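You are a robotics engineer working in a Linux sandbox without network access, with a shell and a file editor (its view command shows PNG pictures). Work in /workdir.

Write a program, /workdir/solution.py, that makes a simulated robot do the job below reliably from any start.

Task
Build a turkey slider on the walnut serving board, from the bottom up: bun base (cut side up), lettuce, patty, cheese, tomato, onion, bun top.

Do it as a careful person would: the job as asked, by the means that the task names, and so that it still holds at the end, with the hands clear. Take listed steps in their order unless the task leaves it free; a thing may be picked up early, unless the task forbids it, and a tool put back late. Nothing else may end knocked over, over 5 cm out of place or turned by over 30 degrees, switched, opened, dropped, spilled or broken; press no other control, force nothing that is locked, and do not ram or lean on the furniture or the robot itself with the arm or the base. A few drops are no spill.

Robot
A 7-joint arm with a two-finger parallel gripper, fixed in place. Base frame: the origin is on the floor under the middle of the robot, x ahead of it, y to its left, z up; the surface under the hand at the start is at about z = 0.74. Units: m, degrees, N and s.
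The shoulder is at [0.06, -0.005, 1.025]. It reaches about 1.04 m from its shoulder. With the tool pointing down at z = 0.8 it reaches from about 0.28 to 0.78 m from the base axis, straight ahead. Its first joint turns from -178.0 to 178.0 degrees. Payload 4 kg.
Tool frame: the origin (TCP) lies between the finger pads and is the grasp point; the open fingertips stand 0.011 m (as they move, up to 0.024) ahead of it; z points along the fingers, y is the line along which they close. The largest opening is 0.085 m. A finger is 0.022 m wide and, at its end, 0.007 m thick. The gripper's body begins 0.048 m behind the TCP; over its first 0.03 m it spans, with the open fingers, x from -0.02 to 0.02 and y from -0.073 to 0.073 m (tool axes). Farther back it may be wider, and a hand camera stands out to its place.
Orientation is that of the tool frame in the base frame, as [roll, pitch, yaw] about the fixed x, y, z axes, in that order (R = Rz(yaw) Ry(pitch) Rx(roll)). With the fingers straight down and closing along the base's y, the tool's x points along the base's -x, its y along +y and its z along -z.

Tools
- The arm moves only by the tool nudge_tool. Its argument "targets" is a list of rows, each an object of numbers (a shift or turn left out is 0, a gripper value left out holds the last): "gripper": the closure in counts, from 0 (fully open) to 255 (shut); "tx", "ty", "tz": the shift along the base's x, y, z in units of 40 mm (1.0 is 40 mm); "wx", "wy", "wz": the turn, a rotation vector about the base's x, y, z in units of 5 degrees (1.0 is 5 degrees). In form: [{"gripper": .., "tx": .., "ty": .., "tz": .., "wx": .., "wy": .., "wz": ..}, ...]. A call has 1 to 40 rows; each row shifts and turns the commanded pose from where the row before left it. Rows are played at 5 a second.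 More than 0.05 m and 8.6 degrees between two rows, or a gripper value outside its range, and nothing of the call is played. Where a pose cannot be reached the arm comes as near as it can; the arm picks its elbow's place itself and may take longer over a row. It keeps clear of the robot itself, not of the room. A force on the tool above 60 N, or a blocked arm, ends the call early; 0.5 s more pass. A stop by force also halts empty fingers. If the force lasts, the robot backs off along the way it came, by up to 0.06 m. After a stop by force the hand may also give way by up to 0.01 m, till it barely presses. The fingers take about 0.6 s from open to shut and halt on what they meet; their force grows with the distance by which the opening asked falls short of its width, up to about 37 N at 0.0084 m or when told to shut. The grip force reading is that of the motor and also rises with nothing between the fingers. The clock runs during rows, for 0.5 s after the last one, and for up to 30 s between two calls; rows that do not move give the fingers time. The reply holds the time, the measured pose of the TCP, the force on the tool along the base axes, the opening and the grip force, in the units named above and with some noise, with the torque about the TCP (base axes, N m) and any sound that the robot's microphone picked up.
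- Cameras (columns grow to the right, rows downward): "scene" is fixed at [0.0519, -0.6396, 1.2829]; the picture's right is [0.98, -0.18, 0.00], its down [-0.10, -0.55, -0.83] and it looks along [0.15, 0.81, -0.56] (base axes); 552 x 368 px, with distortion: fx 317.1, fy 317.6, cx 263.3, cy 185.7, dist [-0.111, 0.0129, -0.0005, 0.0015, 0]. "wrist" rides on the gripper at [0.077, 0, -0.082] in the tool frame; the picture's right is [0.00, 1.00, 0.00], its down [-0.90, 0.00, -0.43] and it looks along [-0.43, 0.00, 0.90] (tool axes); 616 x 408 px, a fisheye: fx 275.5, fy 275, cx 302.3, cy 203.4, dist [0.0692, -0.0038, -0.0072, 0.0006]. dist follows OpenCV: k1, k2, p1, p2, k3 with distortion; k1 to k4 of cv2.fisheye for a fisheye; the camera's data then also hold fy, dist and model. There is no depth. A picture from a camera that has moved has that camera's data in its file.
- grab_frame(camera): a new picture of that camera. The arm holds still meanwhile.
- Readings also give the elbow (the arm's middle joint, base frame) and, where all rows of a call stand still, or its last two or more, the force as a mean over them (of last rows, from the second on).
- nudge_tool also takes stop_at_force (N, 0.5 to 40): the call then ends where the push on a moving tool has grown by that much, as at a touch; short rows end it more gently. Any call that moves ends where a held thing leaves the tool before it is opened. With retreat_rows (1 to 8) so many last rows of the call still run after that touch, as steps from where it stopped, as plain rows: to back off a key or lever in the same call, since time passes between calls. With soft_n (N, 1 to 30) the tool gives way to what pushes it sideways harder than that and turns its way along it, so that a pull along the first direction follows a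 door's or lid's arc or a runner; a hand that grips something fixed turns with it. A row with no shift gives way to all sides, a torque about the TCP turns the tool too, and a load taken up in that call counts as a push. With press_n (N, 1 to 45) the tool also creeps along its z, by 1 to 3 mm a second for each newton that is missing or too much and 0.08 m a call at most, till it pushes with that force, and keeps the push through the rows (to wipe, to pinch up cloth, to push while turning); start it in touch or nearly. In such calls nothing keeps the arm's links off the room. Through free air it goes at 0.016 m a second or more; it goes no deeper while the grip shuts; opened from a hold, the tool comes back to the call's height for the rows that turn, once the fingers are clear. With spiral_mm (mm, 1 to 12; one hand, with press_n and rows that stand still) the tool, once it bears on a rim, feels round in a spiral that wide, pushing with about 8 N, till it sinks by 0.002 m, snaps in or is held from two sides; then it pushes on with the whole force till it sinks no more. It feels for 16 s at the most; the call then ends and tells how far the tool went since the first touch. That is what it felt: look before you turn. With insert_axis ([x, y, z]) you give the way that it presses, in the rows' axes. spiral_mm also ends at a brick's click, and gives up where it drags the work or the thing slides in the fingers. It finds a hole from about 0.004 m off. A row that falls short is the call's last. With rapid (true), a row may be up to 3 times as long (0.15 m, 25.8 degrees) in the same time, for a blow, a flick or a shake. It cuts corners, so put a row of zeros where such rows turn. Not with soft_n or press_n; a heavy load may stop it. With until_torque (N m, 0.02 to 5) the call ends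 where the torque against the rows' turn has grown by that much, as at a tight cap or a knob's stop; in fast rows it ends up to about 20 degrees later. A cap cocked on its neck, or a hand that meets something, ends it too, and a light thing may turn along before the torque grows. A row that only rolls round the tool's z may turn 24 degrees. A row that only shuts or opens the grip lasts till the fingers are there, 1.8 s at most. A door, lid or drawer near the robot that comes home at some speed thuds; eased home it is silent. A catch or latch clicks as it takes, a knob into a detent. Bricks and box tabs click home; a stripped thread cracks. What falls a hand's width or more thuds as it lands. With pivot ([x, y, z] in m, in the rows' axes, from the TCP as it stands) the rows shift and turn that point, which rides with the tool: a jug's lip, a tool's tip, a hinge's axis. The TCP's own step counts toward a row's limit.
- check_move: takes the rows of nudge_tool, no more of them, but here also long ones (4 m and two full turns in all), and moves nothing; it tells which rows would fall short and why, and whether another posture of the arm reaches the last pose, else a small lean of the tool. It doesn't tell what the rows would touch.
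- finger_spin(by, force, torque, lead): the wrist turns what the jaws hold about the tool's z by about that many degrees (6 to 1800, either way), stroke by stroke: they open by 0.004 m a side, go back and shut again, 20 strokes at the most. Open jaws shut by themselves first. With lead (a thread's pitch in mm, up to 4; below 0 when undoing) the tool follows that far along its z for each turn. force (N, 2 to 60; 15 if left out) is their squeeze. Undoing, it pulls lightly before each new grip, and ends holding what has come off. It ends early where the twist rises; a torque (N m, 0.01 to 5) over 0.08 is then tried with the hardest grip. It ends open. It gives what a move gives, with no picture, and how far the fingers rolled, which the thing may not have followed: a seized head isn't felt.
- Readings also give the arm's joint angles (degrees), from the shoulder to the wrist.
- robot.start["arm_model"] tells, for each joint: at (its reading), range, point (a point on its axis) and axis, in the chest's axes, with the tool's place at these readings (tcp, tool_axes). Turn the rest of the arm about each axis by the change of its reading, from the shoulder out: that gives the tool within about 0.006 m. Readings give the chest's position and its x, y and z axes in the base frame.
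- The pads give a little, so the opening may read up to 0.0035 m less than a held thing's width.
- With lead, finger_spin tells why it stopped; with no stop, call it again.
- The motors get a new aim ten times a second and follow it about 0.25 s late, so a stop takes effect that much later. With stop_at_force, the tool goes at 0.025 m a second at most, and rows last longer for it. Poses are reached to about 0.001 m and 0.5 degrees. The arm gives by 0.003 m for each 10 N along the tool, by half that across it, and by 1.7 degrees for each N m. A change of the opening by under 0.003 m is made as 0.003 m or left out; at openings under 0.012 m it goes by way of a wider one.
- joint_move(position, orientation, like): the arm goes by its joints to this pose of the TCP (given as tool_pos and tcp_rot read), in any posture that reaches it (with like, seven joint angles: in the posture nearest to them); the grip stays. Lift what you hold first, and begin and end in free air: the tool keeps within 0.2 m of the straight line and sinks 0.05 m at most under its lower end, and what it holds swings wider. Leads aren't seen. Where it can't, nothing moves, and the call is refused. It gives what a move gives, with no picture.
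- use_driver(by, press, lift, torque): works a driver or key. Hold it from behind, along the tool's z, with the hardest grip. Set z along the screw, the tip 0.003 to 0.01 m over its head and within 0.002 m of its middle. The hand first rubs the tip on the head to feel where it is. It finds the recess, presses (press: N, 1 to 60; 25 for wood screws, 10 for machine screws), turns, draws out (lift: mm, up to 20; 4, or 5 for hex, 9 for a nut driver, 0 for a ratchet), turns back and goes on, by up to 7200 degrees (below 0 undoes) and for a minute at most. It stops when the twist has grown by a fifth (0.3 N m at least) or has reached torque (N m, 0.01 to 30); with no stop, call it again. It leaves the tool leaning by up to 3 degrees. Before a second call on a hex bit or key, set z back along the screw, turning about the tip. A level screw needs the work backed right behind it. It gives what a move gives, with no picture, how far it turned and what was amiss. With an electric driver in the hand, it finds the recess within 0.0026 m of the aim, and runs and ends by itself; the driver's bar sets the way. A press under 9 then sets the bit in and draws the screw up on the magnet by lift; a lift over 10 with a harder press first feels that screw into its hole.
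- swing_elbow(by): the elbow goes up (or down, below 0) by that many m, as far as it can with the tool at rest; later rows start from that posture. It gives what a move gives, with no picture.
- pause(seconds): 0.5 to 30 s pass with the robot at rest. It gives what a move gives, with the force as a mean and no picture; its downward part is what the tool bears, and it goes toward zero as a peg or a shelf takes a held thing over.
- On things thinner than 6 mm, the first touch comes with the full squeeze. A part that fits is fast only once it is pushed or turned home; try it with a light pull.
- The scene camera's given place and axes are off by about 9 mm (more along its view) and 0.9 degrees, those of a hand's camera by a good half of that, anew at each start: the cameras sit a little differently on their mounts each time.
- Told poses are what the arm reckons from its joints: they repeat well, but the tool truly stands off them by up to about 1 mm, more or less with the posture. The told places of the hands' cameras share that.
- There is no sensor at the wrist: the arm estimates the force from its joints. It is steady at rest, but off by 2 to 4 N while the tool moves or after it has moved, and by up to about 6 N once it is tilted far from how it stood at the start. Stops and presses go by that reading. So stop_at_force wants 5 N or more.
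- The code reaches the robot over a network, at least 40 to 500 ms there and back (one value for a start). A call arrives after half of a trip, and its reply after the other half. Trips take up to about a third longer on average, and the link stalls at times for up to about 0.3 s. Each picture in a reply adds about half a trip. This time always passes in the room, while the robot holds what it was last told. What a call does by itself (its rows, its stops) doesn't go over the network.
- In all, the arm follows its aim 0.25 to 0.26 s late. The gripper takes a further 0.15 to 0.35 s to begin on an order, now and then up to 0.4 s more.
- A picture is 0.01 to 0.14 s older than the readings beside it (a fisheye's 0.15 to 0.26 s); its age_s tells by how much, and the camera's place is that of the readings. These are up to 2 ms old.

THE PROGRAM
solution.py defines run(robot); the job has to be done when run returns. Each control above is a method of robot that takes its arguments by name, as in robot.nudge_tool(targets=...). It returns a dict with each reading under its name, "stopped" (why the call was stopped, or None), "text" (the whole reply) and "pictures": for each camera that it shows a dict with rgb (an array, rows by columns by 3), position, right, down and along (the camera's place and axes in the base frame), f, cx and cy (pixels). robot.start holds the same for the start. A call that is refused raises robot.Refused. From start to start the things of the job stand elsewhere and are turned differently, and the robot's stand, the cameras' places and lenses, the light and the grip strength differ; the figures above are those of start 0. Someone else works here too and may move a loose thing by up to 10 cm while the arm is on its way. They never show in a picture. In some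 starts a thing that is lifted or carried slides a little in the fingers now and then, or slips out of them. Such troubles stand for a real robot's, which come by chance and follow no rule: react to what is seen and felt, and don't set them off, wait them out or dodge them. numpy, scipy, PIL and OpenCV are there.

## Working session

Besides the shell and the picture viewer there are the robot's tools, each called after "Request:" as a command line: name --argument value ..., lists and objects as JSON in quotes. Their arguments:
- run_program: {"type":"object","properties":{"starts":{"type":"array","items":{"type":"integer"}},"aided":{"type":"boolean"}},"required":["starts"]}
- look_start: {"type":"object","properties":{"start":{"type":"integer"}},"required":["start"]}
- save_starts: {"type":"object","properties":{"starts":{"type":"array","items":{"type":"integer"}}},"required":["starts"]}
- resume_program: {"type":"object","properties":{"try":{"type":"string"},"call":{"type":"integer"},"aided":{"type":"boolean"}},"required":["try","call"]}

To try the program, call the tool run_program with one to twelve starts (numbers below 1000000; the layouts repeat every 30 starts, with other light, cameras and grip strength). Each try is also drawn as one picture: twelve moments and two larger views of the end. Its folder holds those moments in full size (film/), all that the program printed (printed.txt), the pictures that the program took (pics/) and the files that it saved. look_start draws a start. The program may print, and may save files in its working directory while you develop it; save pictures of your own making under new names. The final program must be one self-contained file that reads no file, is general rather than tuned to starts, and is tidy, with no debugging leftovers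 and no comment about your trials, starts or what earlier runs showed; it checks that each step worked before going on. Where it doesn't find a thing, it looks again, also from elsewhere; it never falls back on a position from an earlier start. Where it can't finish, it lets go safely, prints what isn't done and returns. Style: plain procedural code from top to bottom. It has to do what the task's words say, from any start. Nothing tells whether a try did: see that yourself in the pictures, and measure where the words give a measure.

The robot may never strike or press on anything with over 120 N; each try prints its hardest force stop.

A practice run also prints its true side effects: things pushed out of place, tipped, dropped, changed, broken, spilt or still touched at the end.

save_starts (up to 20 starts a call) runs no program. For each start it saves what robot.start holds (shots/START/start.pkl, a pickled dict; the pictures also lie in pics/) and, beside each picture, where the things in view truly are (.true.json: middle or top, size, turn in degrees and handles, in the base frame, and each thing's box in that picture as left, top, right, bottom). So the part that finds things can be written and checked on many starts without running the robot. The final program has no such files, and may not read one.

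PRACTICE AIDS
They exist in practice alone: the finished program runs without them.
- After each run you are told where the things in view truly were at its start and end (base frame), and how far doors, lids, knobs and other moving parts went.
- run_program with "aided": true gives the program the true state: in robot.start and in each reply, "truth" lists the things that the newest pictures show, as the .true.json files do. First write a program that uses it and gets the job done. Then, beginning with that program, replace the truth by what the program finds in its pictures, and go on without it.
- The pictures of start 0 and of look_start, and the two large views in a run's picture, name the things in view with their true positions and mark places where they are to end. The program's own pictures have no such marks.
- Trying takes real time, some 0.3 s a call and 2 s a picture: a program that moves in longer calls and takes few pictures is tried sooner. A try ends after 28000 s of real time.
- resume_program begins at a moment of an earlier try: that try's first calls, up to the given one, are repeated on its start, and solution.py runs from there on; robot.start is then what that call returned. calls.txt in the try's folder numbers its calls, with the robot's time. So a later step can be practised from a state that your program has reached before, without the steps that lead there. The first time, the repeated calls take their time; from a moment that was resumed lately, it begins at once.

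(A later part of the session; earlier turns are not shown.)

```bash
    if score < 0.15:
        return False
    if name in SHEETS:
        found = fit_sheet(views, name, centre)
        if found is None or found[2] < 0.3:
            return False
        centre, normal = found[0], UP
        thing["yaw"], thing["share"] = found[1:]
    else:
        centre, normal, quality = fit_disc(views, name, centre, thing["normal"])
        if quality < 0.5:
            return False
    thing["centre"], thing["normal"] = settle(name, centre, normal)
    return True


def examine(robot, name):
    """Find a layer's exact pose from both sides; returns the views, or None if it is not there."""
    if name not in world["things"]:
        return None
    centre = world["things"][name]["centre"]
    side = 1 if np.cross(centre - SHOULDER, current_pose()[0] - centre)[2] > 0 else -1
    views = [look_from(robot, viewpoints(centre, s)) for s in (side, -side)]
    if not all(views) or not measure(name, views):
        return None
    return views


def lies_in_place(name):
    thing = world["things"][name]
    offset = thing["centre"] - UP * LAYERS[name]["height"] / 2 - stack_top()
    allowed = 0.015 if name == "bun base" else 0.01 if name in SHEETS else 0.007
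    return (np.hypot(*offset[:2]) < allowed and -0.006 < offset[2] < 0.012
            and angle_between(thing["normal"], UP) < 15)


def feel_offset(robot, pose):
    """Touch the bare surface beside a sheet; how much higher it is than mapped."""
    opening = openings("cheese")[0]
    tips = np.vstack([part[part[:, 2] == part[:, 2].max()] for part in hand_parts(opening)[0:3:2]])
    for reach, angle in itertools.product((0.055, 0.07, 0.09, 0.12), range(0, 360, 20)):
        points = pose[0] + reach * heading(angle) + tips @ pose[1].T
        levels = np.append(ground(points, 0.008), ground(points, -0.008))
        touching = (pose[0] + reach * heading(angle) + UP * (levels[0] - points[:, 2].min()), pose[1])
        poses = [raised(touching, h) for h in (-0.004, 0.003, 0.04)]
        if (np.ptp(levels) == 0 and all(map(reachable, poses))
                and clearance(poses[1:], hand_points(opening), 0.008) > 0):
            if not (travel(robot, poses[2], opening) and move(robot, [raised(touching, 0.005)], 0.012)):
                return 0.0
            touched = not play(robot, [{"tz": -0.0007 / 0.04}] * 15, stop_at_force=5)
            offset = current_pose()[0][2] - touching[0][2]
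            move(robot, [poses[2]], 0.02)
            return offset if touched and abs(offset) < 0.003 else 0.0
    return 0.0


def pick(robot, name, views, tried):
    """Grip a layer and lift it a little; True if it came along."""
    choice = plan_grasp(name, tried)
    if choice is None:
        return False
    thing, layer = world["things"][name], LAYERS[name]
    wide, grip, _ = openings(name)

    def grasp_pose():
        return hand_pose(name, thing["centre"] - thing["normal"] * layer["height"] / 2,
                         thing["normal"], *choice)

    offset = feel_offset(robot, grasp_pose()) if name in SHEETS else 0.0
    planned = thing["centre"]
    if not travel(robot, backed_off(grasp_pose(), HOVER), wide):
        return False
    view = look(robot)
    if not measure(name, [view] if name in SHEETS else views + [view]):
        return False
    if np.linalg.norm(thing["centre"] - planned) > 0.006:
        return False
    pose = grasp_pose()
    if name in SHEETS:
        # The fingertips press on the sheet and fold it up between them as they close.
        pose = raised(pose, fingertip(grip) - fingertip(wide) + layer["height"] - 0.0015)
        pose = (pose[0] - 2 * UP * (fingertip(grip) - fingertip(wide)) * -1 * 0, pose[1])
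        pose = raised(pose, offset)
        depth = 0.0028 + 0.0008 * min(len(tried), 3)
        arrived = move(robot, [raised(pose, 0.014)], 0.02) and move(robot, [raised(pose, 0.004)], 0.005)
        if arrived:
            down = (pose[0][2] - depth - current_pose()[0][2]) / 0.04
            play(robot, [{"tz": float(down) / 4}] * 4 + [{"gripper": counts(grip)}]
                 + [{"tz": 0.05}] * 2 + [{"tz": 0.25}] * 2)
    else:
        arrived = (move(robot, [backed_off(pose, 0.012)], 0.015, stop_at_force=7)
                   and move(robot, [pose], 0.004, stop_at_force=7))
        if arrived:
            set_grip(robot, grip)
    tried.append(choice[0])
    if not arrived:
        move(robot, [backed_off(pose, HOVER)], 0.02)
        return False
    world["held"] = dict(name=name, pitch=choice[1], normal=thing["normal"] @ pose[1],
                         centre=(thing["centre"] - pose[0]) @ pose[1])
    move(robot, [raised(pose, 0.04)], 0.01)
    if still_held(look(robot)):
        del world["things"][name]
        return True
    world["held"] = None
    return False


def still_held(view):
    """Whether the view shows the held layer between the fingers; notes how far it has slid."""
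    held, (position, axes) = world["held"], view["pose"]
    name, centre = held["name"], position + axes @ held["centre"]
    if name in SHEETS:
        ahead = held["centre"] + box_points((0.013, 0.02), (-0.004, 0.004), (-0.002, 0.002), 0.002)
        match = sample(likeness(view, name), project(view, position + ahead @ axes.T)[None])
        return match.mean() > 0.4 and view["opening"] > 1.2 * LAYERS[name]["height"]
    seen, _, quality = fit_disc([view], name, centre, axes @ held["normal"], stiffness=20)
    if quality < 0.4 or np.linalg.norm(seen - centre) > 0.015:
        return False
    held["seen"] = (seen - position) @ axes
    return True


def stack_is_there(view):
    """Whether the view shows the stack, or at first the bare board, where it was mapped."""
    top = stack_top()
    if not world["stack"]:
        board = find_board([view], "walnut board", top - 0.2, top + 0.2)
        return bool(board) and np.linalg.norm(board["centre"] - top) < 0.01
    name = world["stack"][-1]
    expected = world["things"][name]["centre"]
    seen, score = spot([view], name, top - 0.03, top + 0.03, top[2])
    return score > 0.2 and np.hypot(*(seen - expected)[:2]) < 0.008


def set_down(robot, bottom):
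    """Lay the held layer level on this point, let go and rise; False if the way is barred."""
    held = world["held"]
    name = held["name"]
    yaw = placing_yaw(name, bottom, held["pitch"])
    if yaw is None:
        return False
    axes = tool_axes(yaw, held["pitch"])
    centre = bottom + UP * LAYERS[name]["height"] / 2
    pose = (centre + UP * (0.002 if name in SHEETS else 0.0005) - axes @ held["centre"], axes)
    if not travel(robot, raised(pose, 0.035)):
        return False
    move(robot, [raised(pose, 0.012)], 0.008)
    move(robot, [pose], 0.003, **({} if name in SHEETS else {"stop_at_force": 6}))
    set_grip(robot, openings(name)[2])
    world["held"] = None
    world["things"][name] = dict(centre=centre, normal=UP)
    move(robot, [raised(pose, 0.06)], 0.012)
    return True


def set_aside(robot):
    """Lay the held layer on a bare part of the table."""
    place = free_place(world["held"]["name"], world["held"]["pitch"])
    if place is None or not set_down(robot, place):
        raise RuntimeError("there is no clear way to set the %s down" % world["held"]["name"])


def deliver(robot):
    """Carry the held layer to the stack and lay it on; False if the scene must be looked over."""
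    held, top = world["held"], stack_top()
    axes = tool_axes(placing_yaw(held["name"], top, held["pitch"]), held["pitch"])
    ray, points = unit(np.array([-0.14, 0, 1])), hand_points(world["reading"]["grip_width"])
    poses = [(top - axes @ (CAMERA + distance * ray), axes) for distance in np.arange(0.13, 0.3, 0.01)]
    poses = [pose for pose in poses if reachable(pose) and clearance([pose], points, 0.06) > 0.025]
    arrived = bool(poses) and travel(robot, poses[0])
    view = look(robot)
    if not still_held(view):
        world["held"] = None
        return False
    if arrived and stack_is_there(view) and set_down(robot, top):
        return True
    set_aside(robot)
    return False


def build(robot):
    """Lay the layers in order. One counts as laid only once it is seen in its place."""
    tried = {name: [] for name in LAYERS}
    survey(robot)
    for _ in range(45):
        if len(world["stack"]) == len(LAYERS):
            return
        name = list(LAYERS)[len(world["stack"])]
        views = "walnut board" in world["boards"] and examine(robot, name)
        if not views:
            if world["surveys"] > 10:
                raise RuntimeError("the %s or the walnut board is not to be found" % name)
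            survey(robot)
        elif lies_in_place(name):
            world["stack"].append(name)
        elif pick(robot, name, views, tried[name]) and not deliver(robot):
            survey(robot)
    raise RuntimeError("too many attempts have failed")


def run(robot):
    world.clear()
    world.update(reading=robot.start, mount=np.zeros(6), gains=None, exposure=150.0, surveys=0,
                 boards={}, card=None, things={}, stack=[], held=None,
                 mistakes={name: [] for name in LAYERS})
    try:
        build(robot)
        print("The slider is built.")
    except (RuntimeError, robot.Refused) as trouble:
        print("Not done (%s). Missing from the slider: %s."
              % (trouble, ", ".join(list(LAYERS)[len(world["stack"]):])))
        if world["held"]:
            set_aside(robot)
    reset_posture(robot)
E
python3 - <<'E'
s=open('/workdir/dev/src/f_task.py').read()
s=s.replace('''        pose = raised(pose, fingertip(grip) - fingertip(wide) + layer["height"] - 0.0015)
        pose = (pose[0] - 2 * UP * (fingertip(grip) - fingertip(wide)) * -1 * 0, pose[1])
        pose = raised(pose, offset)
''','''        pose = raised(pose, offset + layer["height"] - 0.002)
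''')
open('/workdir/dev/src/f_task.py','w').write(s)
E
cat > dev/wrap.py <<'E'


# ---- development wrapper (not part of the final program)
def _instrument():
    import pickle, time, traceback, types
    G = globals(); log = open('log.txt', 'w'); state = dict(n=0, depth=0, T={}); calls = []
    def fmt(x):
        if isinstance(x, np.ndarray): return str(np.round(x, 4).tolist()) if x.size < 8 else 'arr'
        if isinstance(x, (float, np.floating)): return '%.4g' % x
        if isinstance(x, dict): return 'view' if 'raw' in x else '{' + ' '.join('%s:%s' % (k, fmt(v)) for k, v in x.items()) + '}'
        if isinstance(x, (list, tuple)): return '(' + ' '.join(fmt(v) for v in x[:8]) + ')'
        if isinstance(x, types.SimpleNamespace): return ''
        return str(x)[:40]
    def say(*a): log.write('  ' * state['depth'] + ' '.join(map(str, a)) + '\n'); log.flush()
    G['_say'] = say; G['_state'] = state
    def trace(name, enter):
        f = G[name]
        def g(*a, **k):
            if enter: say('>', name, *[fmt(x) for x in a if isinstance(x, str)]); state['depth'] += 1
            try: r = f(*a, **k)
            finally: state['depth'] -= enter
            extra = ''
            if name == 'measure': extra = fmt(world['things'].get(a[0]))
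            if name == 'map_food': extra = fmt({k: v['centre'] for k, v in world['things'].items()})
            if name == 'map_boards': extra = fmt(world['boards']) + fmt(world['card'])
            if name == 'calibrate': extra = fmt(world['mount'])
            if name == 'still_held': extra = fmt(world['held'])
            if name in ('measure', 'still_held') and state['T']:
                n = a[0] if name == 'measure' else world['held']['name']
                t = [t for k, t in state['T'].items() if n in k]
                if t: extra += ' TRUE %s top %s %s' % (t[0]['centre'], t[0]['top_z'], t[0].get('lies_open', ''))
            say('<' if enter else '=', name, *[fmt(x) for x in a if isinstance(x, str)], '->', fmt(r), extra); return r
        G[name] = g
    for n in 'survey examine pick deliver set_down set_aside calibrate_camera feel_offset reset_posture'.split():
        if n in G: trace(n, 1)
    for n in 'measure fit_disc fit_sheet plan_grasp still_held stack_is_there lies_in_place map_food map_boards calibrate'.split() + EXTRA:
        if n in G: trace(n, 0)
    def proxy(robot):
        def method(name):
            def call(**k):
                state['n'] += 1
                try: r = getattr(robot, name)(**k)
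                except robot.Refused as e: say('#%d REFUSED' % state['n'], name, e); calls.append((name, k, None)); raise
                for t in r.pop('truth', None) or []: state['T'][t['name']] = t
                calls.append((name, k, {**r, 'pictures': {c: {a: b for a, b in p.items() if a != 'rgb'} for c, p in r.get('pictures', {}).items()}}))
                if name == 'grab_frame': say('#%d PIC' % state['n'])
                elif 'tool_pos' in r: say('#%d' % state['n'], name[:5], 't%.0f' % r['clock'], r['tool_pos'], r['tcp_rot'], 'F', r['wrist_force'], 'w', r['grip_width'], r['finger_force'], 'e%.2f' % r['elbow'][2], ('STOP ' + r['stopped'][:150]) if r['stopped'] else '')
                return r
            return call
        return types.SimpleNamespace(start=robot.start, Refused=robot.Refused, **{n: method(n) for n in ('nudge_tool', 'grab_frame', 'joint_move', 'pause', 'check_move', 'swing_elbow')})
    inner = G['run']
    def outer(robot):
        t0 = time.process_time()
        try: inner(proxy(robot))
        except Exception: say(traceback.format_exc()); print('EXC', traceback.format_exc()[-300:])
        say('cpu', time.process_time() - t0, 'mount', fmt(world['mount']))
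        pickle.dump(dict(calls=calls, T=state['T'], start={k: v for k, v in robot.start.items() if k != 'pictures'}), open('calls.pkl', 'wb'))
    G['run'] = outer
EXTRA = ['spot', 'find_board']
_instrument()
E
cat > dev/mk.sh <<'E'
#!/bin/bash
cd /workdir
cat dev/src/[a-f]_*.py > dev/clean.py
if [ "$1" = final ]; then cp dev/clean.py solution.py; else cat dev/clean.py $1 dev/wrap.py > solution.py; fi
python3 -c "import ast;ast.parse(open('solution.py').read())" && wc -l dev/clean.py
E
chmod +x dev/mk.sh; dev/mk.sh
cat > dev/t8.py <<'E'
exec(open('dev/off.py').read())
import time
M=pickle.load(open('dev/mounts.pkl','rb'))
for f in FILES:
    V,T,card=load(f); V=V[:6]; world['mount']=M[f]; t0=time.time(); map_boards(V); map_food(V); o=f[-12:-9]
    for n,b in world['boards'].items(): o+=' %s %s %.1f'%(n[:2],(b['centre'][:2]-T[n]['centre'][:2])*1000,(b['yaw']-T[n]['yaw']+90)%180-90)
    c=world['card']; a=np.radians(card['yaw']); ax=np.array([np.cos(a),np.sin(a)]); nx=np.array([-ax[1],ax[0]])
    o+=' card '+str(c and np.array([((p[:2]-card['centre'][:2])@np.c_[ax,nx]) for p in c['foot']]).ravel()*1000)
    o+=' '+str([int(1000*np.linalg.norm(t['centre'][:2]-T[n]['centre'][:2])) for n,t in world['things'].items()])
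    print(o,'%.1fs'%(time.time()-t0))
E
sed -i 's/world.update(mount=np.zeros(6),exposure=150.)/world.update(mount=np.zeros(6),exposure=150.,card=None,boards={},things={},stack=[],held=None,mistakes={n:[] for n in LAYERS})/' dev/off.py
timeout 300 python3 dev/t8.py
```

```text
1039 dev/clean.py
120 wa [ 2.7 -0.7] -0.5 wh [ 0.4 -1.3] 0.2 bl [0.9 0.2] -0.3 card [ 203.   -82.6 -209.6  -82.6] [6, 1, 0, 1, 5, 2, 0] 2.3s
121 wa [ 1.4 -1. ] -0.1 wh [ 1.1 -1.4] 0.2 bl [-1.   0.1] 0.2 card [ 206.2  -81.8 -208.9  -80.8] [1, 1, 1, 0, 1, 0, 19] 2.3s
125 wa [3.  0.1] -0.1 wh [ 0.7 -0.2] 0.2 bl [2.2 1.1] 0.0 card [ 204.7  -83.5 -207.4  -84.7] [2, 1, 1, 2, 0, 1, 2] 2.3s
128 wa [-1.3 -2.3] 0.0 wh [-1.4 -2.6] 0.5 bl [-0.8  0. ] -0.5 card [ 205.5  -86.4 -208.6  -84.7] [3, 1, 3, 1, 1, 0, 0] 2.4s
132 wa [-1.9  1.2] 0.2 wh [-0.9 -0.7] -0.1 bl [0.3 2.9] -0.1 card [ 135.8  -84.2 -209.7  -84.1] [3, 0, 1, 3, 0, 1, 5] 2.4s
135 wa [ 2.2 -1.3] -0.4 wh [ 0.6 -1. ] 0.3 bl [ 0.9 -0.4] -0.4 card [ 198.4  -87.1 -207.3  -82.7] [3, 2, 1, 2, 1, 1, 0] 2.3s
136 wa [ 0.5 -0.7] 0.4 wh [-1.6 -2.1] 0.1 bl [ 1.1 -0.4] 0.4 card [ 202.6  -83.5 -208.5  -85.4] [1, 3, 0, 1, 1, 0, 1] 2.3s
138 wa [1.6 0.4] 0.2 wh [-0.   0.2] -0.3 bl [0.6 1.7] 0.1 card [ 202.8  -85.5 -211.9  -83.2] [2, 1, 2, 1, 1, 2, 1] 2.3s
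139 wa [2.1 0.2] -0.1 wh [-0.8 -1.8] 0.0 bl [-0.2 -0.8] 0.7 card [ 207.6  -82.2 -206.8  -85.9] [2, 2, 2, 2, 0, 1, 1] 2.3s
140 wa [ 1.3 -0.9] -0.1 wh [ 0.7 -0.8] 0.7 bl [ 0.2 -0.3] -0.2 card [ 203.2  -83.1 -210.4  -81. ] [1, 2, 1, 1, 1, 3, 1] 2.4s
144 wa [ 0.5 -0.1] -0.5 wh [-0.5 -1.4] 0.1 bl [-1.   0.7] -0.1 card [ 207.3  -82.3 -207.1  -85.8] [2, 1, 0, 2, 1, 5, 0] 2.5s
146 wa [ 2.  -1.4] 0.5 wh [-0.7 -0.2] 0.0 bl [ 0.6 -0.2] 0.1 card [ 205.6  -82.2 -210.2  -85. ] [1, 0, 0, 0, 0, 0, 2] 2.4s
```

Request:
run_program --starts '[10,0,4]' --aided true

```text
start 10: the program ran to its end; ended at 1688 s after 850 calls; force stops 1, the hardest at 72 N; side effects: none; picture: runs/014_start10/film.png
truly, at the start (base frame, m): bun base middle [0.387, 0.222, 0.749]; lettuce leaf middle [0.547, 0.376, 0.75], its own corners [[0.532, 0.411, 0.751], [0.514, 0.358, 0.751], [0.562, 0.342, 0.751], [0.581, 0.394, 0.751]], 100% lying open; fried turkey patty middle [0.363, -0.174, 0.747]; cheese slice middle [0.501, -0.248, 0.75], its own corners [[0.472, -0.223, 0.75], [0.476, -0.277, 0.75], [0.53, -0.273, 0.75], [0.526, -0.218, 0.75]], 100% lying open; tomato slice middle [0.658, 0.216, 0.753]; red onion slice middle [0.741, -0.31, 0.744]; bun top middle [0.689, 0.071, 0.752]; walnut serving board middle [0.505, 0.063, 0.748], turned -39.0 degrees; prep board middle [0.584, 0.319, 0.744], turned -99.0 degrees
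truly, at the end (base frame, m): bun base middle [0.495, 0.053, 0.765]; lettuce leaf middle [0.492, 0.052, 0.774], its own corners [[0.521, 0.076, 0.777], [0.468, 0.072, 0.78], [0.466, 0.029, 0.766], [0.517, 0.027, 0.781]], 100% lying open; fried turkey patty middle [0.494, 0.052, 0.781]; cheese slice middle [0.448, 0.035, 0.772], its own corners [[0.452, 0.062, 0.758], [0.427, 0.024, 0.758], [0.457, 0.007, 0.773], [0.474, 0.038, 0.793]], 49% lying open; tomato slice middle [0.658, 0.216, 0.753]; red onion slice middle [0.741, -0.31, 0.744]; bun top middle [0.689, 0.071, 0.752]; walnut serving board middle [0.496, 0.054, 0.748], turned -36.0 degrees; prep board middle [0.553, -0.201, 0.744], turned -93.0 degrees; prep board middle [0.584, 0.319, 0.744], turned -99.0 degrees
Not done (too many attempts have failed). Missing from the slider: cheese, tomato, onion, bun top.

start 0: the program ran to its end; ended at 622 s after 327 calls; force stops 0; side effects: none; picture: runs/014_start0/film.png
truly, at the start (base frame, m): bun base middle [0.744, 0.311, 0.755]; lettuce leaf middle [0.585, 0.346, 0.75], its own corners [[0.564, 0.378, 0.751], [0.556, 0.323, 0.751], [0.605, 0.315, 0.751], [0.616, 0.369, 0.751]], 100% lying open; fried turkey patty middle [0.672, -0.065, 0.752]; cheese slice middle [0.503, -0.232, 0.75], its own corners [[0.476, -0.206, 0.75], [0.477, -0.26, 0.75], [0.531, -0.259, 0.75], [0.53, -0.204, 0.75]], 100% lying open; tomato slice middle [0.375, 0.223, 0.745]; red onion slice middle [0.671, 0.024, 0.744]; bun top middle [0.666, -0.274, 0.757]; walnut serving board middle [0.479, 0.06, 0.748], turned -12.0 degrees; prep board middle [0.559, -0.189, 0.744], turned -97.0 degrees
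truly, at the end (base frame, m): bun base middle [0.74, 0.49, 0.749]; lettuce leaf middle [0.585, 0.346, 0.75], its own corners [[0.564, 0.378, 0.751], [0.556, 0.323, 0.751], [0.605, 0.315, 0.751], [0.616, 0.369, 0.751]], 100% lying open; fried turkey patty middle [0.672, -0.065, 0.752]; cheese slice middle [0.503, -0.232, 0.75], its own corners [[0.476, -0.206, 0.75], [0.477, -0.26, 0.75], [0.531, -0.259, 0.75], [0.53, -0.204, 0.75]], 100% lying open; tomato slice middle [0.375, 0.223, 0.745]; red onion slice middle [0.671, 0.024, 0.744]; bun top middle [0.666, -0.274, 0.757]; walnut serving board middle [0.479, 0.06, 0.748], turned -12.0 degrees; prep board middle [0.63, 0.296, 0.744], turned -90.0 degrees
Not done (the bun base or the walnut board is not to be found). Missing from the slider: bun base, lettuce, patty, cheese, tomato, onion, bun top.

start 4: the program ran to its end; ended at 1286 s after 665 calls; force stops 0; side effects: none; picture: runs/014_start4/film.png
truly, at the start (base frame, m): bun base middle [0.374, 0.338, 0.749]; lettuce leaf middle [0.589, 0.563, 0.75], its own corners [[0.565, 0.593, 0.751], [0.563, 0.537, 0.751], [0.612, 0.534, 0.751], [0.617, 0.59, 0.751]], 100% lying open; fried turkey patty middle [0.725, 0.06, 0.747]; cheese slice middle [0.453, -0.04, 0.75], its own corners [[0.425, -0.014, 0.75], [0.427, -0.067, 0.75], [0.481, -0.067, 0.75], [0.48, -0.012, 0.75]], 100% lying open; tomato slice middle [0.604, 0.459, 0.753]; red onion slice middle [0.699, 0.178, 0.744]; bun top middle [0.585, -0.129, 0.759]; walnut serving board middle [0.515, 0.231, 0.748], turned 179.0 degrees; prep board middle [0.508, 0.004, 0.744], turned -97.0 degrees
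truly, at the end (base frame, m): bun base middle [0.514, 0.234, 0.765]; lettuce leaf middle [0.515, 0.235, 0.774], its own corners [[0.53, 0.27, 0.775], [0.481, 0.245, 0.772], [0.501, 0.2, 0.774], [0.551, 0.224, 0.777]], 100% lying open; fried turkey patty middle [0.515, 0.234, 0.782]; cheese slice middle [0.464, 0.219, 0.765], its own corners [[0.477, 0.25, 0.76], [0.437, 0.236, 0.762], [0.454, 0.188, 0.759], [0.482, 0.203, 0.782]], 74% lying open; tomato slice middle [0.604, 0.459, 0.754]; red onion slice middle [0.699, 0.178, 0.744]; bun top middle [0.585, -0.129, 0.759]; walnut serving board middle [0.515, 0.231, 0.748], turned 179.0 degrees; prep board middle [0.508, 0.004, 0.744], turned -97.0 degrees; prep board middle [0.64, 0.519, 0.744], turned -84.0 degrees
Not done (too many attempts have failed). Missing from the slider: cheese, tomato, onion, bun top.
```

```bash
cd /workdir; grep -v '^ *#' runs/014_start0/log.txt | grep -v '= spot\|find_board' | cut -c1-230 | head -42; echo ......; grep -v '^ *#' runs/014_start10/log.txt | grep -v '= spot\|find_board'| cut -c1-230 | sed -n 12,100p
```

```text
> survey
  > reset_posture
  < reset_posture -> None 
  = map_boards -> None {walnut board:{centre:[0.4785, 0.06, 0.756] yaw:167.2} white board:{centre:[0.628, 0.2941, 0.749] yaw:90.14} blue board:{centre:[0.5575, -0.1896, 0.749] yaw:82.42}}{foot:([0.796, -0.115, 0.74] [0.829, 0.296,
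  = map_food -> None {bun base:[0.746, 0.308, 0.7485] lettuce:[0.584, 0.346, 0.7498] patty:[0.67, -0.066, 0.7475] cheese:[0.502, -0.232, 0.75] onion:[0.668, 0.024, 0.744] bun top:[0.664, -0.274, 0.754]}
  > calibrate_camera
    = calibrate -> (14 0.1315) [0.0019, -0.0011, 0.0025, -0.0036, 0.0049, 0.0109]
  < calibrate_camera -> None 
  = map_boards -> None {walnut board:{centre:[0.4811, 0.0601, 0.756] yaw:167.8} white board:{centre:[0.63, 0.2952, 0.749] yaw:90.21} blue board:{centre:[0.5604, -0.1881, 0.749] yaw:82.84}}{foot:([0.796, -0.115, 0.74] [0.832, 0.299
  = map_food -> None {bun base:[0.748, 0.31, 0.7485] lettuce:[0.586, 0.346, 0.7498] patty:[0.672, -0.064, 0.7475] cheese:[0.504, -0.232, 0.75] tomato:[0.38, 0.218, 0.7445] onion:[0.672, 0.026, 0.744] bun top:[0.668, -0.274, 0.754]
< survey -> None 
> examine bun base
  = fit_disc bun base -> ([0.745, 0.3112, 0.7539] [0.2638, 0.0099, 0.9645] 1) 
  = measure bun base -> True {centre:[0.745, 0.3112, 0.7539] normal:[0.2638, 0.0099, 0.9645]} TRUE [0.744, 0.311, 0.755] top 0.769 
< examine bun base -> (view view) 
= lies_in_place bun base -> False 
> pick bun base
  = plan_grasp bun base -> (4.845 24) 
  = fit_disc bun base -> ([0.745, 0.3115, 0.7539] [0.2636, 0.0035, 0.9646] 1) 
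  = measure bun base -> True {centre:[0.745, 0.3115, 0.7539] normal:[0.2636, 0.0035, 0.9646]} TRUE [0.744, 0.311, 0.755] top 0.769 
  = fit_disc bun base -> ([0.7467, 0.3114, 0.7933] [0.268, 0.0068, 0.9634] 0.7179) 
  = still_held -> True {name:bun base pitch:24 normal:[0.4067, 0.0, -0.9135] centre:[-0.0026, 0.0, 0.0167] seen:[-0.0008, 0.0006, 0.0173]} TRUE [0.743, 0.311, 0.789] top 0.805 
< pick bun base -> True 
> deliver
  = fit_disc bun base -> ([0.7469, 0.3113, 0.7933] [0.2686, 0.0045, 0.9632] 0.7436) 
  = still_held -> True {name:bun base pitch:24 normal:[0.4067, 0.0, -0.9135] centre:[-0.0026, 0.0, 0.0167] seen:[-0.0007, 0.0007, 0.0174]} TRUE [0.743, 0.311, 0.789] top 0.804 
  > set_aside
    > set_down
    < set_down -> True 
  < set_aside -> None 
< deliver -> False 
> survey
  > reset_posture
  < reset_posture -> None 
  = map_boards -> None {walnut board:{centre:[0.4812, 0.0602, 0.756] yaw:167.8} white board:{centre:[0.63, 0.2955, 0.749] yaw:90.2} blue board:{centre:[0.5597, -0.1877, 0.749] yaw:82.69}}{foot:([0.796, -0.115, 0.74] [0.832, 0.299,
  = map_food -> None {bun base:[0.74, 0.49, 0.7485] lettuce:[0.586, 0.346, 0.7498] patty:[0.672, -0.064, 0.7475] cheese:[0.504, -0.23, 0.75] tomato:[0.378, 0.22, 0.7445] onion:[0.67, 0.026, 0.744] bun top:[0.668, -0.274, 0.754]}
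< survey -> None 
> examine bun base
< examine bun base -> None 
> survey
  > reset_posture
  < reset_posture -> None 
......
> examine bun base
  = fit_disc bun base -> ([0.3869, 0.2229, 0.7478] [0.0063, 0.0101, 0.9999] 1) 
  = measure bun base -> True {centre:[0.3869, 0.2229, 0.7485] normal:[0.0, 0.0, 1.0]} TRUE [0.387, 0.222, 0.749] top 0.757 
< examine bun base -> (view view) 
= lies_in_place bun base -> False 
> pick bun base
  = plan_grasp bun base -> (34.88 0) 
  = fit_disc bun base -> ([0.387, 0.2228, 0.7478] [0.0037, 0.0135, 0.9999] 1) 
  = measure bun base -> True {centre:[0.387, 0.2228, 0.7485] normal:[0.0, 0.0, 1.0]} TRUE [0.387, 0.222, 0.749] top 0.757 
  = fit_disc bun base -> ([0.3909, 0.224, 0.7881] [0.0085, -0.0258, 0.9996] 0.5312) 
  = still_held -> True {name:bun base pitch:0 normal:[0.0, 0.0, -1.0] centre:[0.0, 0.0, 0.0137] seen:[0.0034, 0.0007, 0.0139]} TRUE [0.388, 0.222, 0.786] top 0.795 
< pick bun base -> True 
> deliver
  = fit_disc bun base -> ([0.4537, 0.056, 0.7984] [-0.0002, 0.0062, 1.0] 0.3939) 
  = still_held -> False {name:bun base pitch:0 normal:[0.0, 0.0, -1.0] centre:[0.0, 0.0, 0.0137] seen:[0.0034, 0.0007, 0.0139]} TRUE [0.449, 0.055, 0.795] top 0.805 
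< deliver -> False 
> survey
  > reset_posture
  < reset_posture -> None 
  = map_boards -> None {walnut board:{centre:[0.5057, 0.0636, 0.756] yaw:141.1} white board:{centre:[0.583, 0.3194, 0.749] yaw:80.81} blue board:{centre:[0.5537, -0.199, 0.749] yaw:86.73}}{foot:([0.805, -0.133, 0.74] [0.808, 0.278
  = map_food -> None {bun base:[0.482, 0.058, 0.7645] lettuce:[0.548, 0.376, 0.7498] patty:[0.364, -0.174, 0.7475] cheese:[0.5, -0.246, 0.75] tomato:[0.658, 0.218, 0.7535] onion:[0.74, -0.306, 0.744] bun top:[0.69, 0.074, 0.754]}
< survey -> None 
> examine bun base
  = fit_disc bun base -> ([0.4815, 0.061, 0.7646] [0.0098, 0.0017, 1.0] 1) 
  = measure bun base -> True {centre:[0.4815, 0.061, 0.7645] normal:[0.0, 0.0, 1.0]} TRUE [0.481, 0.06, 0.765] top 0.773 
< examine bun base -> (view view) 
= lies_in_place bun base -> False 
> pick bun base
  = plan_grasp bun base -> (8.895 0) 
  = fit_disc bun base -> ([0.4816, 0.0608, 0.7646] [0.0088, 0.0041, 1.0] 1) 
  = measure bun base -> True {centre:[0.4816, 0.0608, 0.7645] normal:[0.0, 0.0, 1.0]} TRUE [0.481, 0.06, 0.765] top 0.773 
  = fit_disc bun base -> ([0.4841, 0.0618, 0.8049] [0.0035, -0.001, 1.0] 0.3939) 
  = still_held -> False {name:bun base pitch:0 normal:[0.0, 0.0, -1.0] centre:[0.0, 0.0, 0.0137]} TRUE [0.48, 0.061, 0.803] top 0.812 
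< pick bun base -> False 
> examine bun base
  = fit_disc bun base -> ([0.4795, 0.0619, 0.7645] [0.0067, -0.0025, 1.0] 1) 
  = measure bun base -> True {centre:[0.4795, 0.0619, 0.7645] normal:[0.0, 0.0, 1.0]} TRUE [0.479, 0.061, 0.765] top 0.773 
< examine bun base -> (view view) 
= lies_in_place bun base -> False 
> pick bun base
  = plan_grasp bun base -> (-20.95 0) 
  = fit_disc bun base -> ([0.4794, 0.0617, 0.7645] [0.0127, 0.0042, 0.9999] 1) 
  = measure bun base -> True {centre:[0.4794, 0.0617, 0.7645] normal:[0.0, 0.0, 1.0]} TRUE [0.479, 0.061, 0.765] top 0.773 
  = fit_disc bun base -> ([0.4827, 0.0605, 0.8047] [0.0135, 0.0082, 0.9999] 0.7812) 
  = still_held -> True {name:bun base pitch:0 normal:[0.0, 0.0, -1.0] centre:[0.0, 0.0, 0.0137] seen:[0.0031, -0.0001, 0.014]} TRUE [0.48, 0.062, 0.803] top 0.812 
< pick bun base -> True 
> deliver
  = fit_disc bun base -> ([0.4534, 0.055, 0.7987] [0.0009, 0.0022, 1.0] 0.375) 
  = still_held -> False {name:bun base pitch:0 normal:[0.0, 0.0, -1.0] centre:[0.0, 0.0, 0.0137] seen:[0.0031, -0.0001, 0.014]} TRUE [0.448, 0.055, 0.796] top 0.806 
< deliver -> False 
> survey
  > reset_posture
  < reset_posture -> None 
  = map_boards -> None {walnut board:{centre:[0.5058, 0.0636, 0.756] yaw:141.2} white board:{centre:[0.5832, 0.3194, 0.749] yaw:80.83} blue board:{centre:[0.5537, -0.1994, 0.749] yaw:86.89}}{foot:([0.805, -0.133, 0.74] [0.808, 0.2
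  = map_food -> None {bun base:[0.482, 0.062, 0.7645] lettuce:[0.548, 0.376, 0.7498] patty:[0.364, -0.172, 0.7475] cheese:[0.5, -0.246, 0.75] tomato:[0.658, 0.218, 0.7535] onion:[0.74, -0.308, 0.744] bun top:[0.69, 0.074, 0.754]}
< survey -> None 
> examine bun base
  = fit_disc bun base -> ([0.4822, 0.0604, 0.7647] [0.0051, -0.0012, 1.0] 1) 
  = measure bun base -> True {centre:[0.4822, 0.0604, 0.7645] normal:[0.0, 0.0, 1.0]} TRUE [0.482, 0.06, 0.765] top 0.773 
< examine bun base -> (view view) 
= lies_in_place bun base -> False 
> pick bun base
  = plan_grasp bun base -> (-51.2 0) 
  = fit_disc bun base -> ([0.4821, 0.0602, 0.7646] [0.0102, 0.0059, 0.9999] 1) 
  = measure bun base -> True {centre:[0.4821, 0.0602, 0.7645] normal:[0.0, 0.0, 1.0]} TRUE [0.482, 0.06, 0.765] top 0.773 
  = fit_disc bun base -> ([0.4845, 0.0584, 0.8041] [0.0045, -0.0033, 1.0] 0.6875) 
  = still_held -> True {name:bun base pitch:0 normal:[0.0, 0.0, -1.0] centre:[0.0, 0.0, 0.0137] seen:[0.0036, -0.0005, 0.014]} TRUE [0.482, 0.061, 0.801] top 0.81 
< pick bun base -> True 
> deliver
  = fit_disc bun base -> ([0.4544, 0.056, 0.7987] [0.0019, -0.0008, 1.0] 0.3529) 
  = still_held -> False {name:bun base pitch:0 normal:[0.0, 0.0, -1.0] centre:[0.0, 0.0, 0.0137] seen:[0.0036, -0.0005, 0.014]} TRUE [0.448, 0.055, 0.795] top 0.805 
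< deliver -> False 
> survey
  > reset_posture
  < reset_posture -> None 
  = map_boards -> None {walnut board:{centre:[0.506, 0.063, 0.756] yaw:141.3} white board:{centre:[0.5833, 0.3192, 0.749] yaw:80.75} blue board:{centre:[0.5542, -0.1995, 0.749] yaw:86.78}}{foot:([0.805, -0.133, 0.74] [0.808, 0.278
  = map_food -> None {bun base:[0.48, 0.058, 0.7645] lettuce:[0.548, 0.376, 0.7498] patty:[0.366, -0.172, 0.7475] cheese:[0.502, -0.246, 0.75] tomato:[0.658, 0.216, 0.7535] onion:[0.74, -0.308, 0.744] bun top:[0.69, 0.072, 0.754]}
< survey -> None 
> examine bun base
  = fit_disc bun base -> ([0.4803, 0.0599, 0.7648] [0.0089, 0.0021, 1.0] 1) 
  = measure bun base -> True {centre:[0.4803, 0.0599, 0.7645] normal:[0.0, 0.0, 1.0]} TRUE [0.48, 0.059, 0.765] top 0.773 
< examine bun base -> (view view) 
= lies_in_place bun base -> False 
> pick bun base
  = plan_grasp bun base -> (68.77 0) 
  = fit_disc bun base -> ([0.4803, 0.06, 0.7648] [0.0092, -0.0053, 0.9999] 1) 
  = measure bun base -> True {centre:[0.4803, 0.06, 0.7645] normal:[0.0, 0.0, 1.0]} TRUE [0.48, 0.059, 0.765] top 0.773 
  = fit_disc bun base -> ([0.4807, 0.0622, 0.8046] [-0.0166, -0.0031, 0.9999] 0.4516) 
  = still_held -> True {name:bun base pitch:0 normal:[0.0, 0.0, -1.0] centre:[0.0, 0.0, 0.0137] seen:[0.0021, -0.0005, 0.0139]} TRUE [0.48, 0.06, 0.802] top 0.812 
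```

```bash
cd /workdir; cat > dev/pics.py <<'E'
import sys,glob,cv2,numpy as np,os,re
# usage: pics.py run n1 n2 .. [--crop ..] [--s] [--c]   (n = call numbers of PIC in log.txt)
a=sys.argv[1:]; crop=None; s=1; cols=4; sel=[]; i=0
while i<len(a):
    if a[i]=='--crop': crop=list(map(int,a[i+1:i+5])); i+=5
    elif a[i]=='--s': s=float(a[i+1]); i+=2
    elif a[i]=='--c': cols=int(a[i+1]); i+=2
    elif 'start' in a[i]:
        run=glob.glob(f'/workdir/runs/{a[i]}')[0]; fs=[f for f in sorted(glob.glob(run+'/pics/*_wrist.png'),key=lambda f:int(os.path.basename(f).split('_')[0]))][1:]
        ns=[int(x) for x in re.findall(r'#(\d+) PIC',open(run+'/log.txt').read())]; fs=fs[-len(ns):]; F=dict(zip(ns,fs)); tag=a[i][4:]; i+=1
    elif ':' in a[i]: p,q=map(int,a[i].split(':')); sel+=[(tag,n,F[n]) for n in ns if p<=n<=q]; i+=1
    else: sel.append((tag,int(a[i]),F[int(a[i])])); i+=1
ims=[]
for t,n,f in sel:
    im=cv2.imread(f)
    if crop: im=im[crop[1]:crop[3],crop[0]:crop[2]]
    im=cv2.resize(im,None,fx=s,fy=s,interpolation=cv2.INTER_AREA if s<1 else cv2.INTER_CUBIC)
    cv2.putText(im,f'{t} #{n}',(3,14),0,0.5,(0,255,255),1); ims.append(im)
while len(ims)%cols: ims.append(ims[0]*0)
cv2.imwrite('/workdir/dev/s.png',np.vstack([np.hstack(ims[i:i+cols]) for i in range(0,len(ims),cols)]))
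E
for r in 10 4; do grep -B3 'still_held' runs/014_start$r/log.txt | grep 'PIC\|still' | paste - - | awk '{print $1,$6,$7,$8}' | tr '\n' ';' | cut -c1-1200; echo; done; n=$(grep -n '> examine lettuce' runs/014_start4/log.txt | head -1 | cut -d: -f1); sed -n "$n,+118p" runs/014_start4/log.txt | grep -v '= spot' | cut -c1-200
```

```text
#32 True {name:bun base;#34 False {name:bun base;#59 False {name:bun base;#70 True {name:bun base;#72 False {name:bun base;#97 True {name:bun base;#99 False {name:bun base;#124 True {name:bun base;#126 False {name:bun base;#151 True {name:bun base;#153 False {name:bun base;#178 True {name:bun base;#180 False {name:bun base;#205 True {name:bun base;#207 False {name:bun base;#232 True {name:bun base;#234 True {name:bun base;#258 True {name:lettuce pitch:0;#260 True {name:lettuce pitch:0;#280 True {name:patty pitch:0;#282 True {name:patty pitch:0;#306 False {name:cheese pitch:0;#321 True {name:cheese pitch:0;#323 False {name:cheese pitch:0;#352 False {name:cheese pitch:0;#367 False {name:cheese pitch:0;#382 True {name:cheese pitch:0;#384 False {name:cheese pitch:0;#413 False {name:cheese pitch:0;#428 False {name:cheese pitch:0;#443 False {name:cheese pitch:0;#458 False {name:cheese pitch:0;#493 False {name:cheese pitch:0;#508 True {name:cheese pitch:0;#510 False {name:cheese pitch:0;#539 False {name:cheese pitch:0;#554 False {name:cheese pitch:0;#569 True {name:cheese pitch:0;#571 False {name:cheese pitch:0;#600 False {name:cheese pitch:0;#615 False {name:cheese pitch:0;#630 False {na

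#32 True {name:bun base;#34 False {name:bun base;#59 True {name:bun base;#61 True {name:bun base;#85 True {name:lettuce pitch:15;#87 True {name:lettuce pitch:15;#107 True {name:patty pitch:0;#109 True {name:patty pitch:0;#133 False {name:cheese pitch:0;#148 True {name:cheese pitch:0;#150 False {name:cheese pitch:0;#179 False {name:cheese pitch:0;#194 True {name:cheese pitch:0;#196 False {name:cheese pitch:0;#225 True {name:cheese pitch:0;#227 False {name:cheese pitch:0;#256 False {name:cheese pitch:0;#271 False {name:cheese pitch:0;#286 False {name:cheese pitch:0;#301 False {name:cheese pitch:0;#316 True {name:cheese pitch:0;#318 False {name:cheese pitch:0;#347 False {name:cheese pitch:0;#362 False {name:cheese pitch:0;#377 False {name:cheese pitch:0;#402 False {name:cheese pitch:0;#417 True {name:cheese pitch:0;#419 False {name:cheese pitch:0;#448 False {name:cheese pitch:0;#473 False {name:cheese pitch:0;

> examine lettuce
  #71 nudge t136 [0.6247, 0.443, 0.8151] [-157.7, -9.2, 43.6] F [-0.1, -1.0, -0.3] w 0.0851 0.1 e1.18 
  #72 PIC
  #73 nudge t140 [0.4626, 0.5927, 0.8144] [157.5, -9.1, 51.0] F [0.4, -1.3, 0.1] w 0.0851 0.1 e1.17 
  #74 PIC
  = fit_sheet lettuce -> ([0.5882, 0.5642, 0.7505] 90 1.355) 
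  = measure lettuce -> True {centre:[0.5882, 0.5642, 0.7498] normal:[0.0, 0.0, 1.0] yaw:90 share:1.355} TRUE [0.589, 0.563, 0.75] top 0.751 1.0
< examine lettuce -> (view view) 
= lies_in_place lettuce -> False 
> pick lettuce
  = plan_grasp lettuce -> (90 15) 
  > feel_offset
    #75 nudge t145 [0.5786, 0.5041, 0.8141] [-180.0, -15.1, 90.1] F [0.1, -2.3, -0.4] w 0.0288 0.0 e1.22 
    #76 nudge t147 [0.5784, 0.5034, 0.7795] [-180.0, -15.1, 90.1] F [-0.8, -1.8, 0.7] w 0.0288 0.0 e1.20 
    #77 nudge t150 [0.5789, 0.5033, 0.7744] [-180.0, -15.1, 90.1] F [-1.3, -2.4, 2.2] w 0.0288 0.0 e1.20 STOP stopped in row 12: the force on the tool changed by as much as was asked; the commanded po
    #78 nudge t151 [0.5786, 0.5044, 0.815] [-180.0, -15.1, 90.1] F [0.7, -1.1, -1.7] w 0.0288 0.0 e1.22 
  < feel_offset -> -0.0004276 
  #79 nudge t153 [0.5877, 0.5373, 0.8491] [180.0, -15.0, 89.6] F [0.4, -2.4, -0.9] w 0.0288 0.0 e1.19 
  #80 PIC
  = fit_sheet lettuce -> ([0.5884, 0.5632, 0.7498] 90 1.336) 
  = measure lettuce -> True {centre:[0.5884, 0.5632, 0.7498] normal:[0.0, 0.0, 1.0] yaw:90 share:1.336} TRUE [0.589, 0.563, 0.75] top 0.751 1.0
  #81 nudge t155 [0.5886, 0.5576, 0.7895] [-179.9, -14.9, 90.1] F [0.1, -0.7, -0.4] w 0.0288 0.2 e1.14 
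  #82 nudge t156 [0.5882, 0.557, 0.7795] [-179.9, -14.9, 90.0] F [0.4, -1.7, 0.2] w 0.0288 0.0 e1.14 
  #83 nudge t160 [0.5881, 0.5569, 0.7981] [179.7, -15.1, 90.0] F [0.3, -0.5, -0.6] w 0.0032 5.6 e1.15 
  #84 nudge t162 [0.5887, 0.5572, 0.8152] [-179.5, -14.8, 89.8] F [-1.0, -1.6, 0.5] w 0.0032 5.7 e1.15 
  #85 PIC
  = still_held -> True {name:lettuce pitch:15 normal:[0.2588, 0.0, -0.9659] centre:[-0.0007, -0.0, 0.0269]} TRUE [0.589, 0.564, 0.788] top 0.806 0.42
< pick lettuce -> True 
> deliver
  #86 nudge t168 [0.4476, 0.1988, 0.8428] [179.6, -14.9, 28.3] F [1.2, -2.5, -0.7] w 0.0032 6.3 e1.40 
  #87 PIC
  = still_held -> True {name:lettuce pitch:15 normal:[0.2588, 0.0, -0.9659] centre:[-0.0007, -0.0, 0.0269]} TRUE [0.454, 0.201, 0.816] top 0.833 0.45
  = stack_is_there -> True 
  > set_down
    #88 nudge t171 [0.5068, 0.2294, 0.8363] [179.9, -15.3, 27.8] F [-0.6, -2.3, 0.4] w 0.0032 6.2 e1.38 
    #89 nudge t172 [0.5066, 0.23, 0.8143] [-179.8, -15.0, 27.4] F [-0.2, -1.8, 1.2] w 0.0032 5.6 e1.37 
    #90 nudge t175 [0.508, 0.2298, 0.8019] [-179.9, -15.1, 27.4] F [-0.3, -2.0, 1.0] w 0.0032 5.6 e1.36 
    #91 nudge t176 [0.508, 0.2297, 0.8018] [-179.8, -15.0, 27.9] F [-0.7, -1.4, 1.1] w 0.0131 0.1 e1.36 
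    #92 nudge t179 [0.5068, 0.23, 0.8624] [179.8, -14.7, 27.6] F [0.5, -2.2, -2.4] w 0.0131 0.0 e1.39 
  < set_down -> True 
< deliver -> True 
> examine lettuce
  #93 nudge t183 [0.4203, 0.3129, 0.8467] [157.7, -0.2, 27.8] F [1.0, -2.5, -0.9] w 0.0851 0.1 e1.32 
  #94 PIC
  #95 nudge t186 [0.5269, 0.1118, 0.8465] [-157.7, 0.0, 27.4] F [0.6, -1.0, -0.6] w 0.0851 0.0 e1.33 
  #96 PIC
  = fit_sheet lettuce -> ([0.513, 0.2336, 0.7752] 24.44 1.029) 
  = measure lettuce -> True {centre:[0.513, 0.2336, 0.7737] normal:[0.0, 0.0, 1.0] yaw:24.44 share:1.029} TRUE [0.514, 0.233, 0.778] top 0.789 0.87
< examine lettuce -> (view view) 
= lies_in_place lettuce -> True 
> examine patty
  #97 nudge t190 [0.6658, 0.1708, 0.8208] [158.1, 0.1, 6.1] F [-0.2, -2.1, -0.4] w 0.0851 0.1 e1.21 
  #98 PIC
  #99 nudge t193 [0.689, -0.0557, 0.8208] [-158.1, 0.3, 5.9] F [0.7, -0.3, 1.1] w 0.0851 0.1 e1.22 
  #100 PIC
  = fit_disc patty -> ([0.7254, 0.0601, 0.7478] [0.0213, -0.0397, 0.999] 0.9333) 
  = measure patty -> True {centre:[0.7254, 0.0601, 0.7475] normal:[0.0, 0.0, 1.0]} TRUE [0.725, 0.06, 0.747] top 0.755 
< examine patty -> (view view) 
= lies_in_place patty -> False 
> pick patty
  = plan_grasp patty -> (5.589 0) 
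  #101 nudge t196 [0.7263, 0.061, 0.8368] [179.9, -0.2, 5.6] F [0.0, -2.2, -0.8] w 0.072 0.1 e1.23 
  #102 PIC
  = fit_disc patty -> ([0.7253, 0.0602, 0.7479] [0.0193, -0.0325, 0.9993] 0.9667) 
  = measure patty -> True {centre:[0.7253, 0.0602, 0.7475] normal:[0.0, 0.0, 1.0]} TRUE [0.725, 0.06, 0.747] top 0.755 
  #103 nudge t200 [0.7248, 0.0593, 0.7744] [180.0, -0.2, 5.6] F [0.4, -2.5, -0.3] w 0.072 0.0 e1.20 
  #104 nudge t201 [0.7256, 0.0599, 0.7627] [-179.8, 0.2, 5.6] F [1.4, -1.6, 0.7] w 0.072 0.0 e1.19 
  #105 nudge t203 [0.7258, 0.0601, 0.7638] [-179.8, 0.2, 5.6] F [2.2, -1.5, 2.0] w 0.0506 6.0 e1.19 
  #106 nudge t205 [0.7251, 0.0608, 0.802] [-179.8, 0.2, 5.6] F [0.0, -2.4, -2.3] w 0.0506 5.1 e1.21 
  #107 PIC
  = fit_disc patty -> ([0.726, 0.0608, 0.7869] [0.0056, 0.0158, 0.9999] 0.9189) 
  = still_held -> True {name:patty pitch:0 normal:[0.0, 0.0, -1.0] centre:[0.0, 0.0, 0.0149] seen:[0.0009, 0.0001, 0.0151]} TRUE [0.724, 0.061, 0.785] top 0.793 
< pick patty -> True 
> deliver
  #108 nudge t211 [0.4616, 0.2056, 0.8314] [179.6, -0.2, 27.5] F [1.2, -3.2, -0.9] w 0.0506 5.3 e1.37 
  #109 PIC
  = fit_disc patty -> ([0.4633, 0.2059, 0.8163] [-0.0097, 0.0112, 0.9999] 0.8378) 
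  = still_held -> True {name:patty pitch:0 normal:[0.0, 0.0, -1.0] centre:[0.0, 0.0, 0.0149] seen:[0.0016, 0.0004, 0.0151]} TRUE [0.461, 0.206, 0.814] top 0.822 
  = stack_is_there -> True 
  > set_down
    #110 nudge t213 [0.5131, 0.2334, 0.8319] [-179.8, -0.1, 28.0] F [-0.5, -2.2, -0.7] w 0.0506 5.3 e1.34 
    #111 nudge t214 [0.5122, 0.2333, 0.8096] [179.9, 0.2, 27.5] F [1.6, -1.8, -0.1] w 0.0506 5.0 e1.33 
    #112 nudge t217 [0.5128, 0.2327, 0.7975] [179.9, 0.2, 27.5] F [0.2, -0.5, 0.4] w 0.0506 6.0 e1.32 
    #113 nudge t218 [0.5127, 0.2323, 0.7975] [-179.9, 0.0, 27.9] F [1.6, -2.1, -0.6] w 0.0666 0.1 e1.32 
    #114 nudge t221 [0.5125, 0.2329, 0.8571] [-179.9, 0.0, 27.9] F [1.1, -1.6, -1.8] w 0.0666 0.0 e1.35 
  < set_down -> True 
< deliver -> True 
> examine patty
  #115 nudge t223 [0.4211, 0.3127, 0.8552] [157.8, -0.4, 27.5] F [1.6, -2.3, -1.6] w 0.0851 0.1 e1.32 
  #116 PIC
  #117 nudge t226 [0.5267, 0.1117, 0.8552] [-158.0, -0.1, 27.9] F [1.1, 0.9, -1.1] w 0.0851 0.0 e1.34 
  #118 PIC
  = fit_disc patty -> ([0.5129, 0.232, 0.7836] [0.0433, -0.0357, 0.9984] 0.7333) 
  = measure patty -> True {centre:[0.5129, 0.232, 0.782] normal:[0.0, 0.0, 1.0]} TRUE [0.513, 0.232, 0.782] top 0.789 
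< examine patty -> (view view) 
= lies_in_place patty -> True 
> examine cheese
  #119 nudge t231 [0.4177, 0.079, 0.8232] [158.0, 0.2, -5.1] F [1.0, -1.4, -2.2] w 0.0851 0.0 e1.34 
  #120 PIC
  #121 nudge t234 [0.3977, -0.1473, 0.8235] [-158.1, 0.1, -4.8] F [0.7, -1.5, -0.3] w 0.0851 0.1 e1.37 
  #122 PIC
  = fit_sheet cheese -> ([0.4522, -0.0385, 0.7511] 90 0.988) 
  = measure cheese -> True {centre:[0.4522, -0.0385, 0.75] normal:[0.0, 0.0, 1.0] yaw:90 share:0.988} TRUE [0.453, -0.04, 0.75] top 0.75 1.0
< examine cheese -> (view view) 
= lies_in_place cheese -> False 
> pick cheese
  = plan_grasp cheese -> (5.329e-15 0) 
  > feel_offset
    #123 nudge t238 [0.5076, -0.0381, 0.8122] [-180.0, -0.4, -0.1] F [-0.2, -2.4, 0.1] w 0.0288 0.0 e1.36 
    #124 nudge t240 [0.5075, -0.0388, 0.7777] [179.8, 0.2, -0.1] F [-0.5, -2.3, -1.2] w 0.0288 0.1 e1.34 
```

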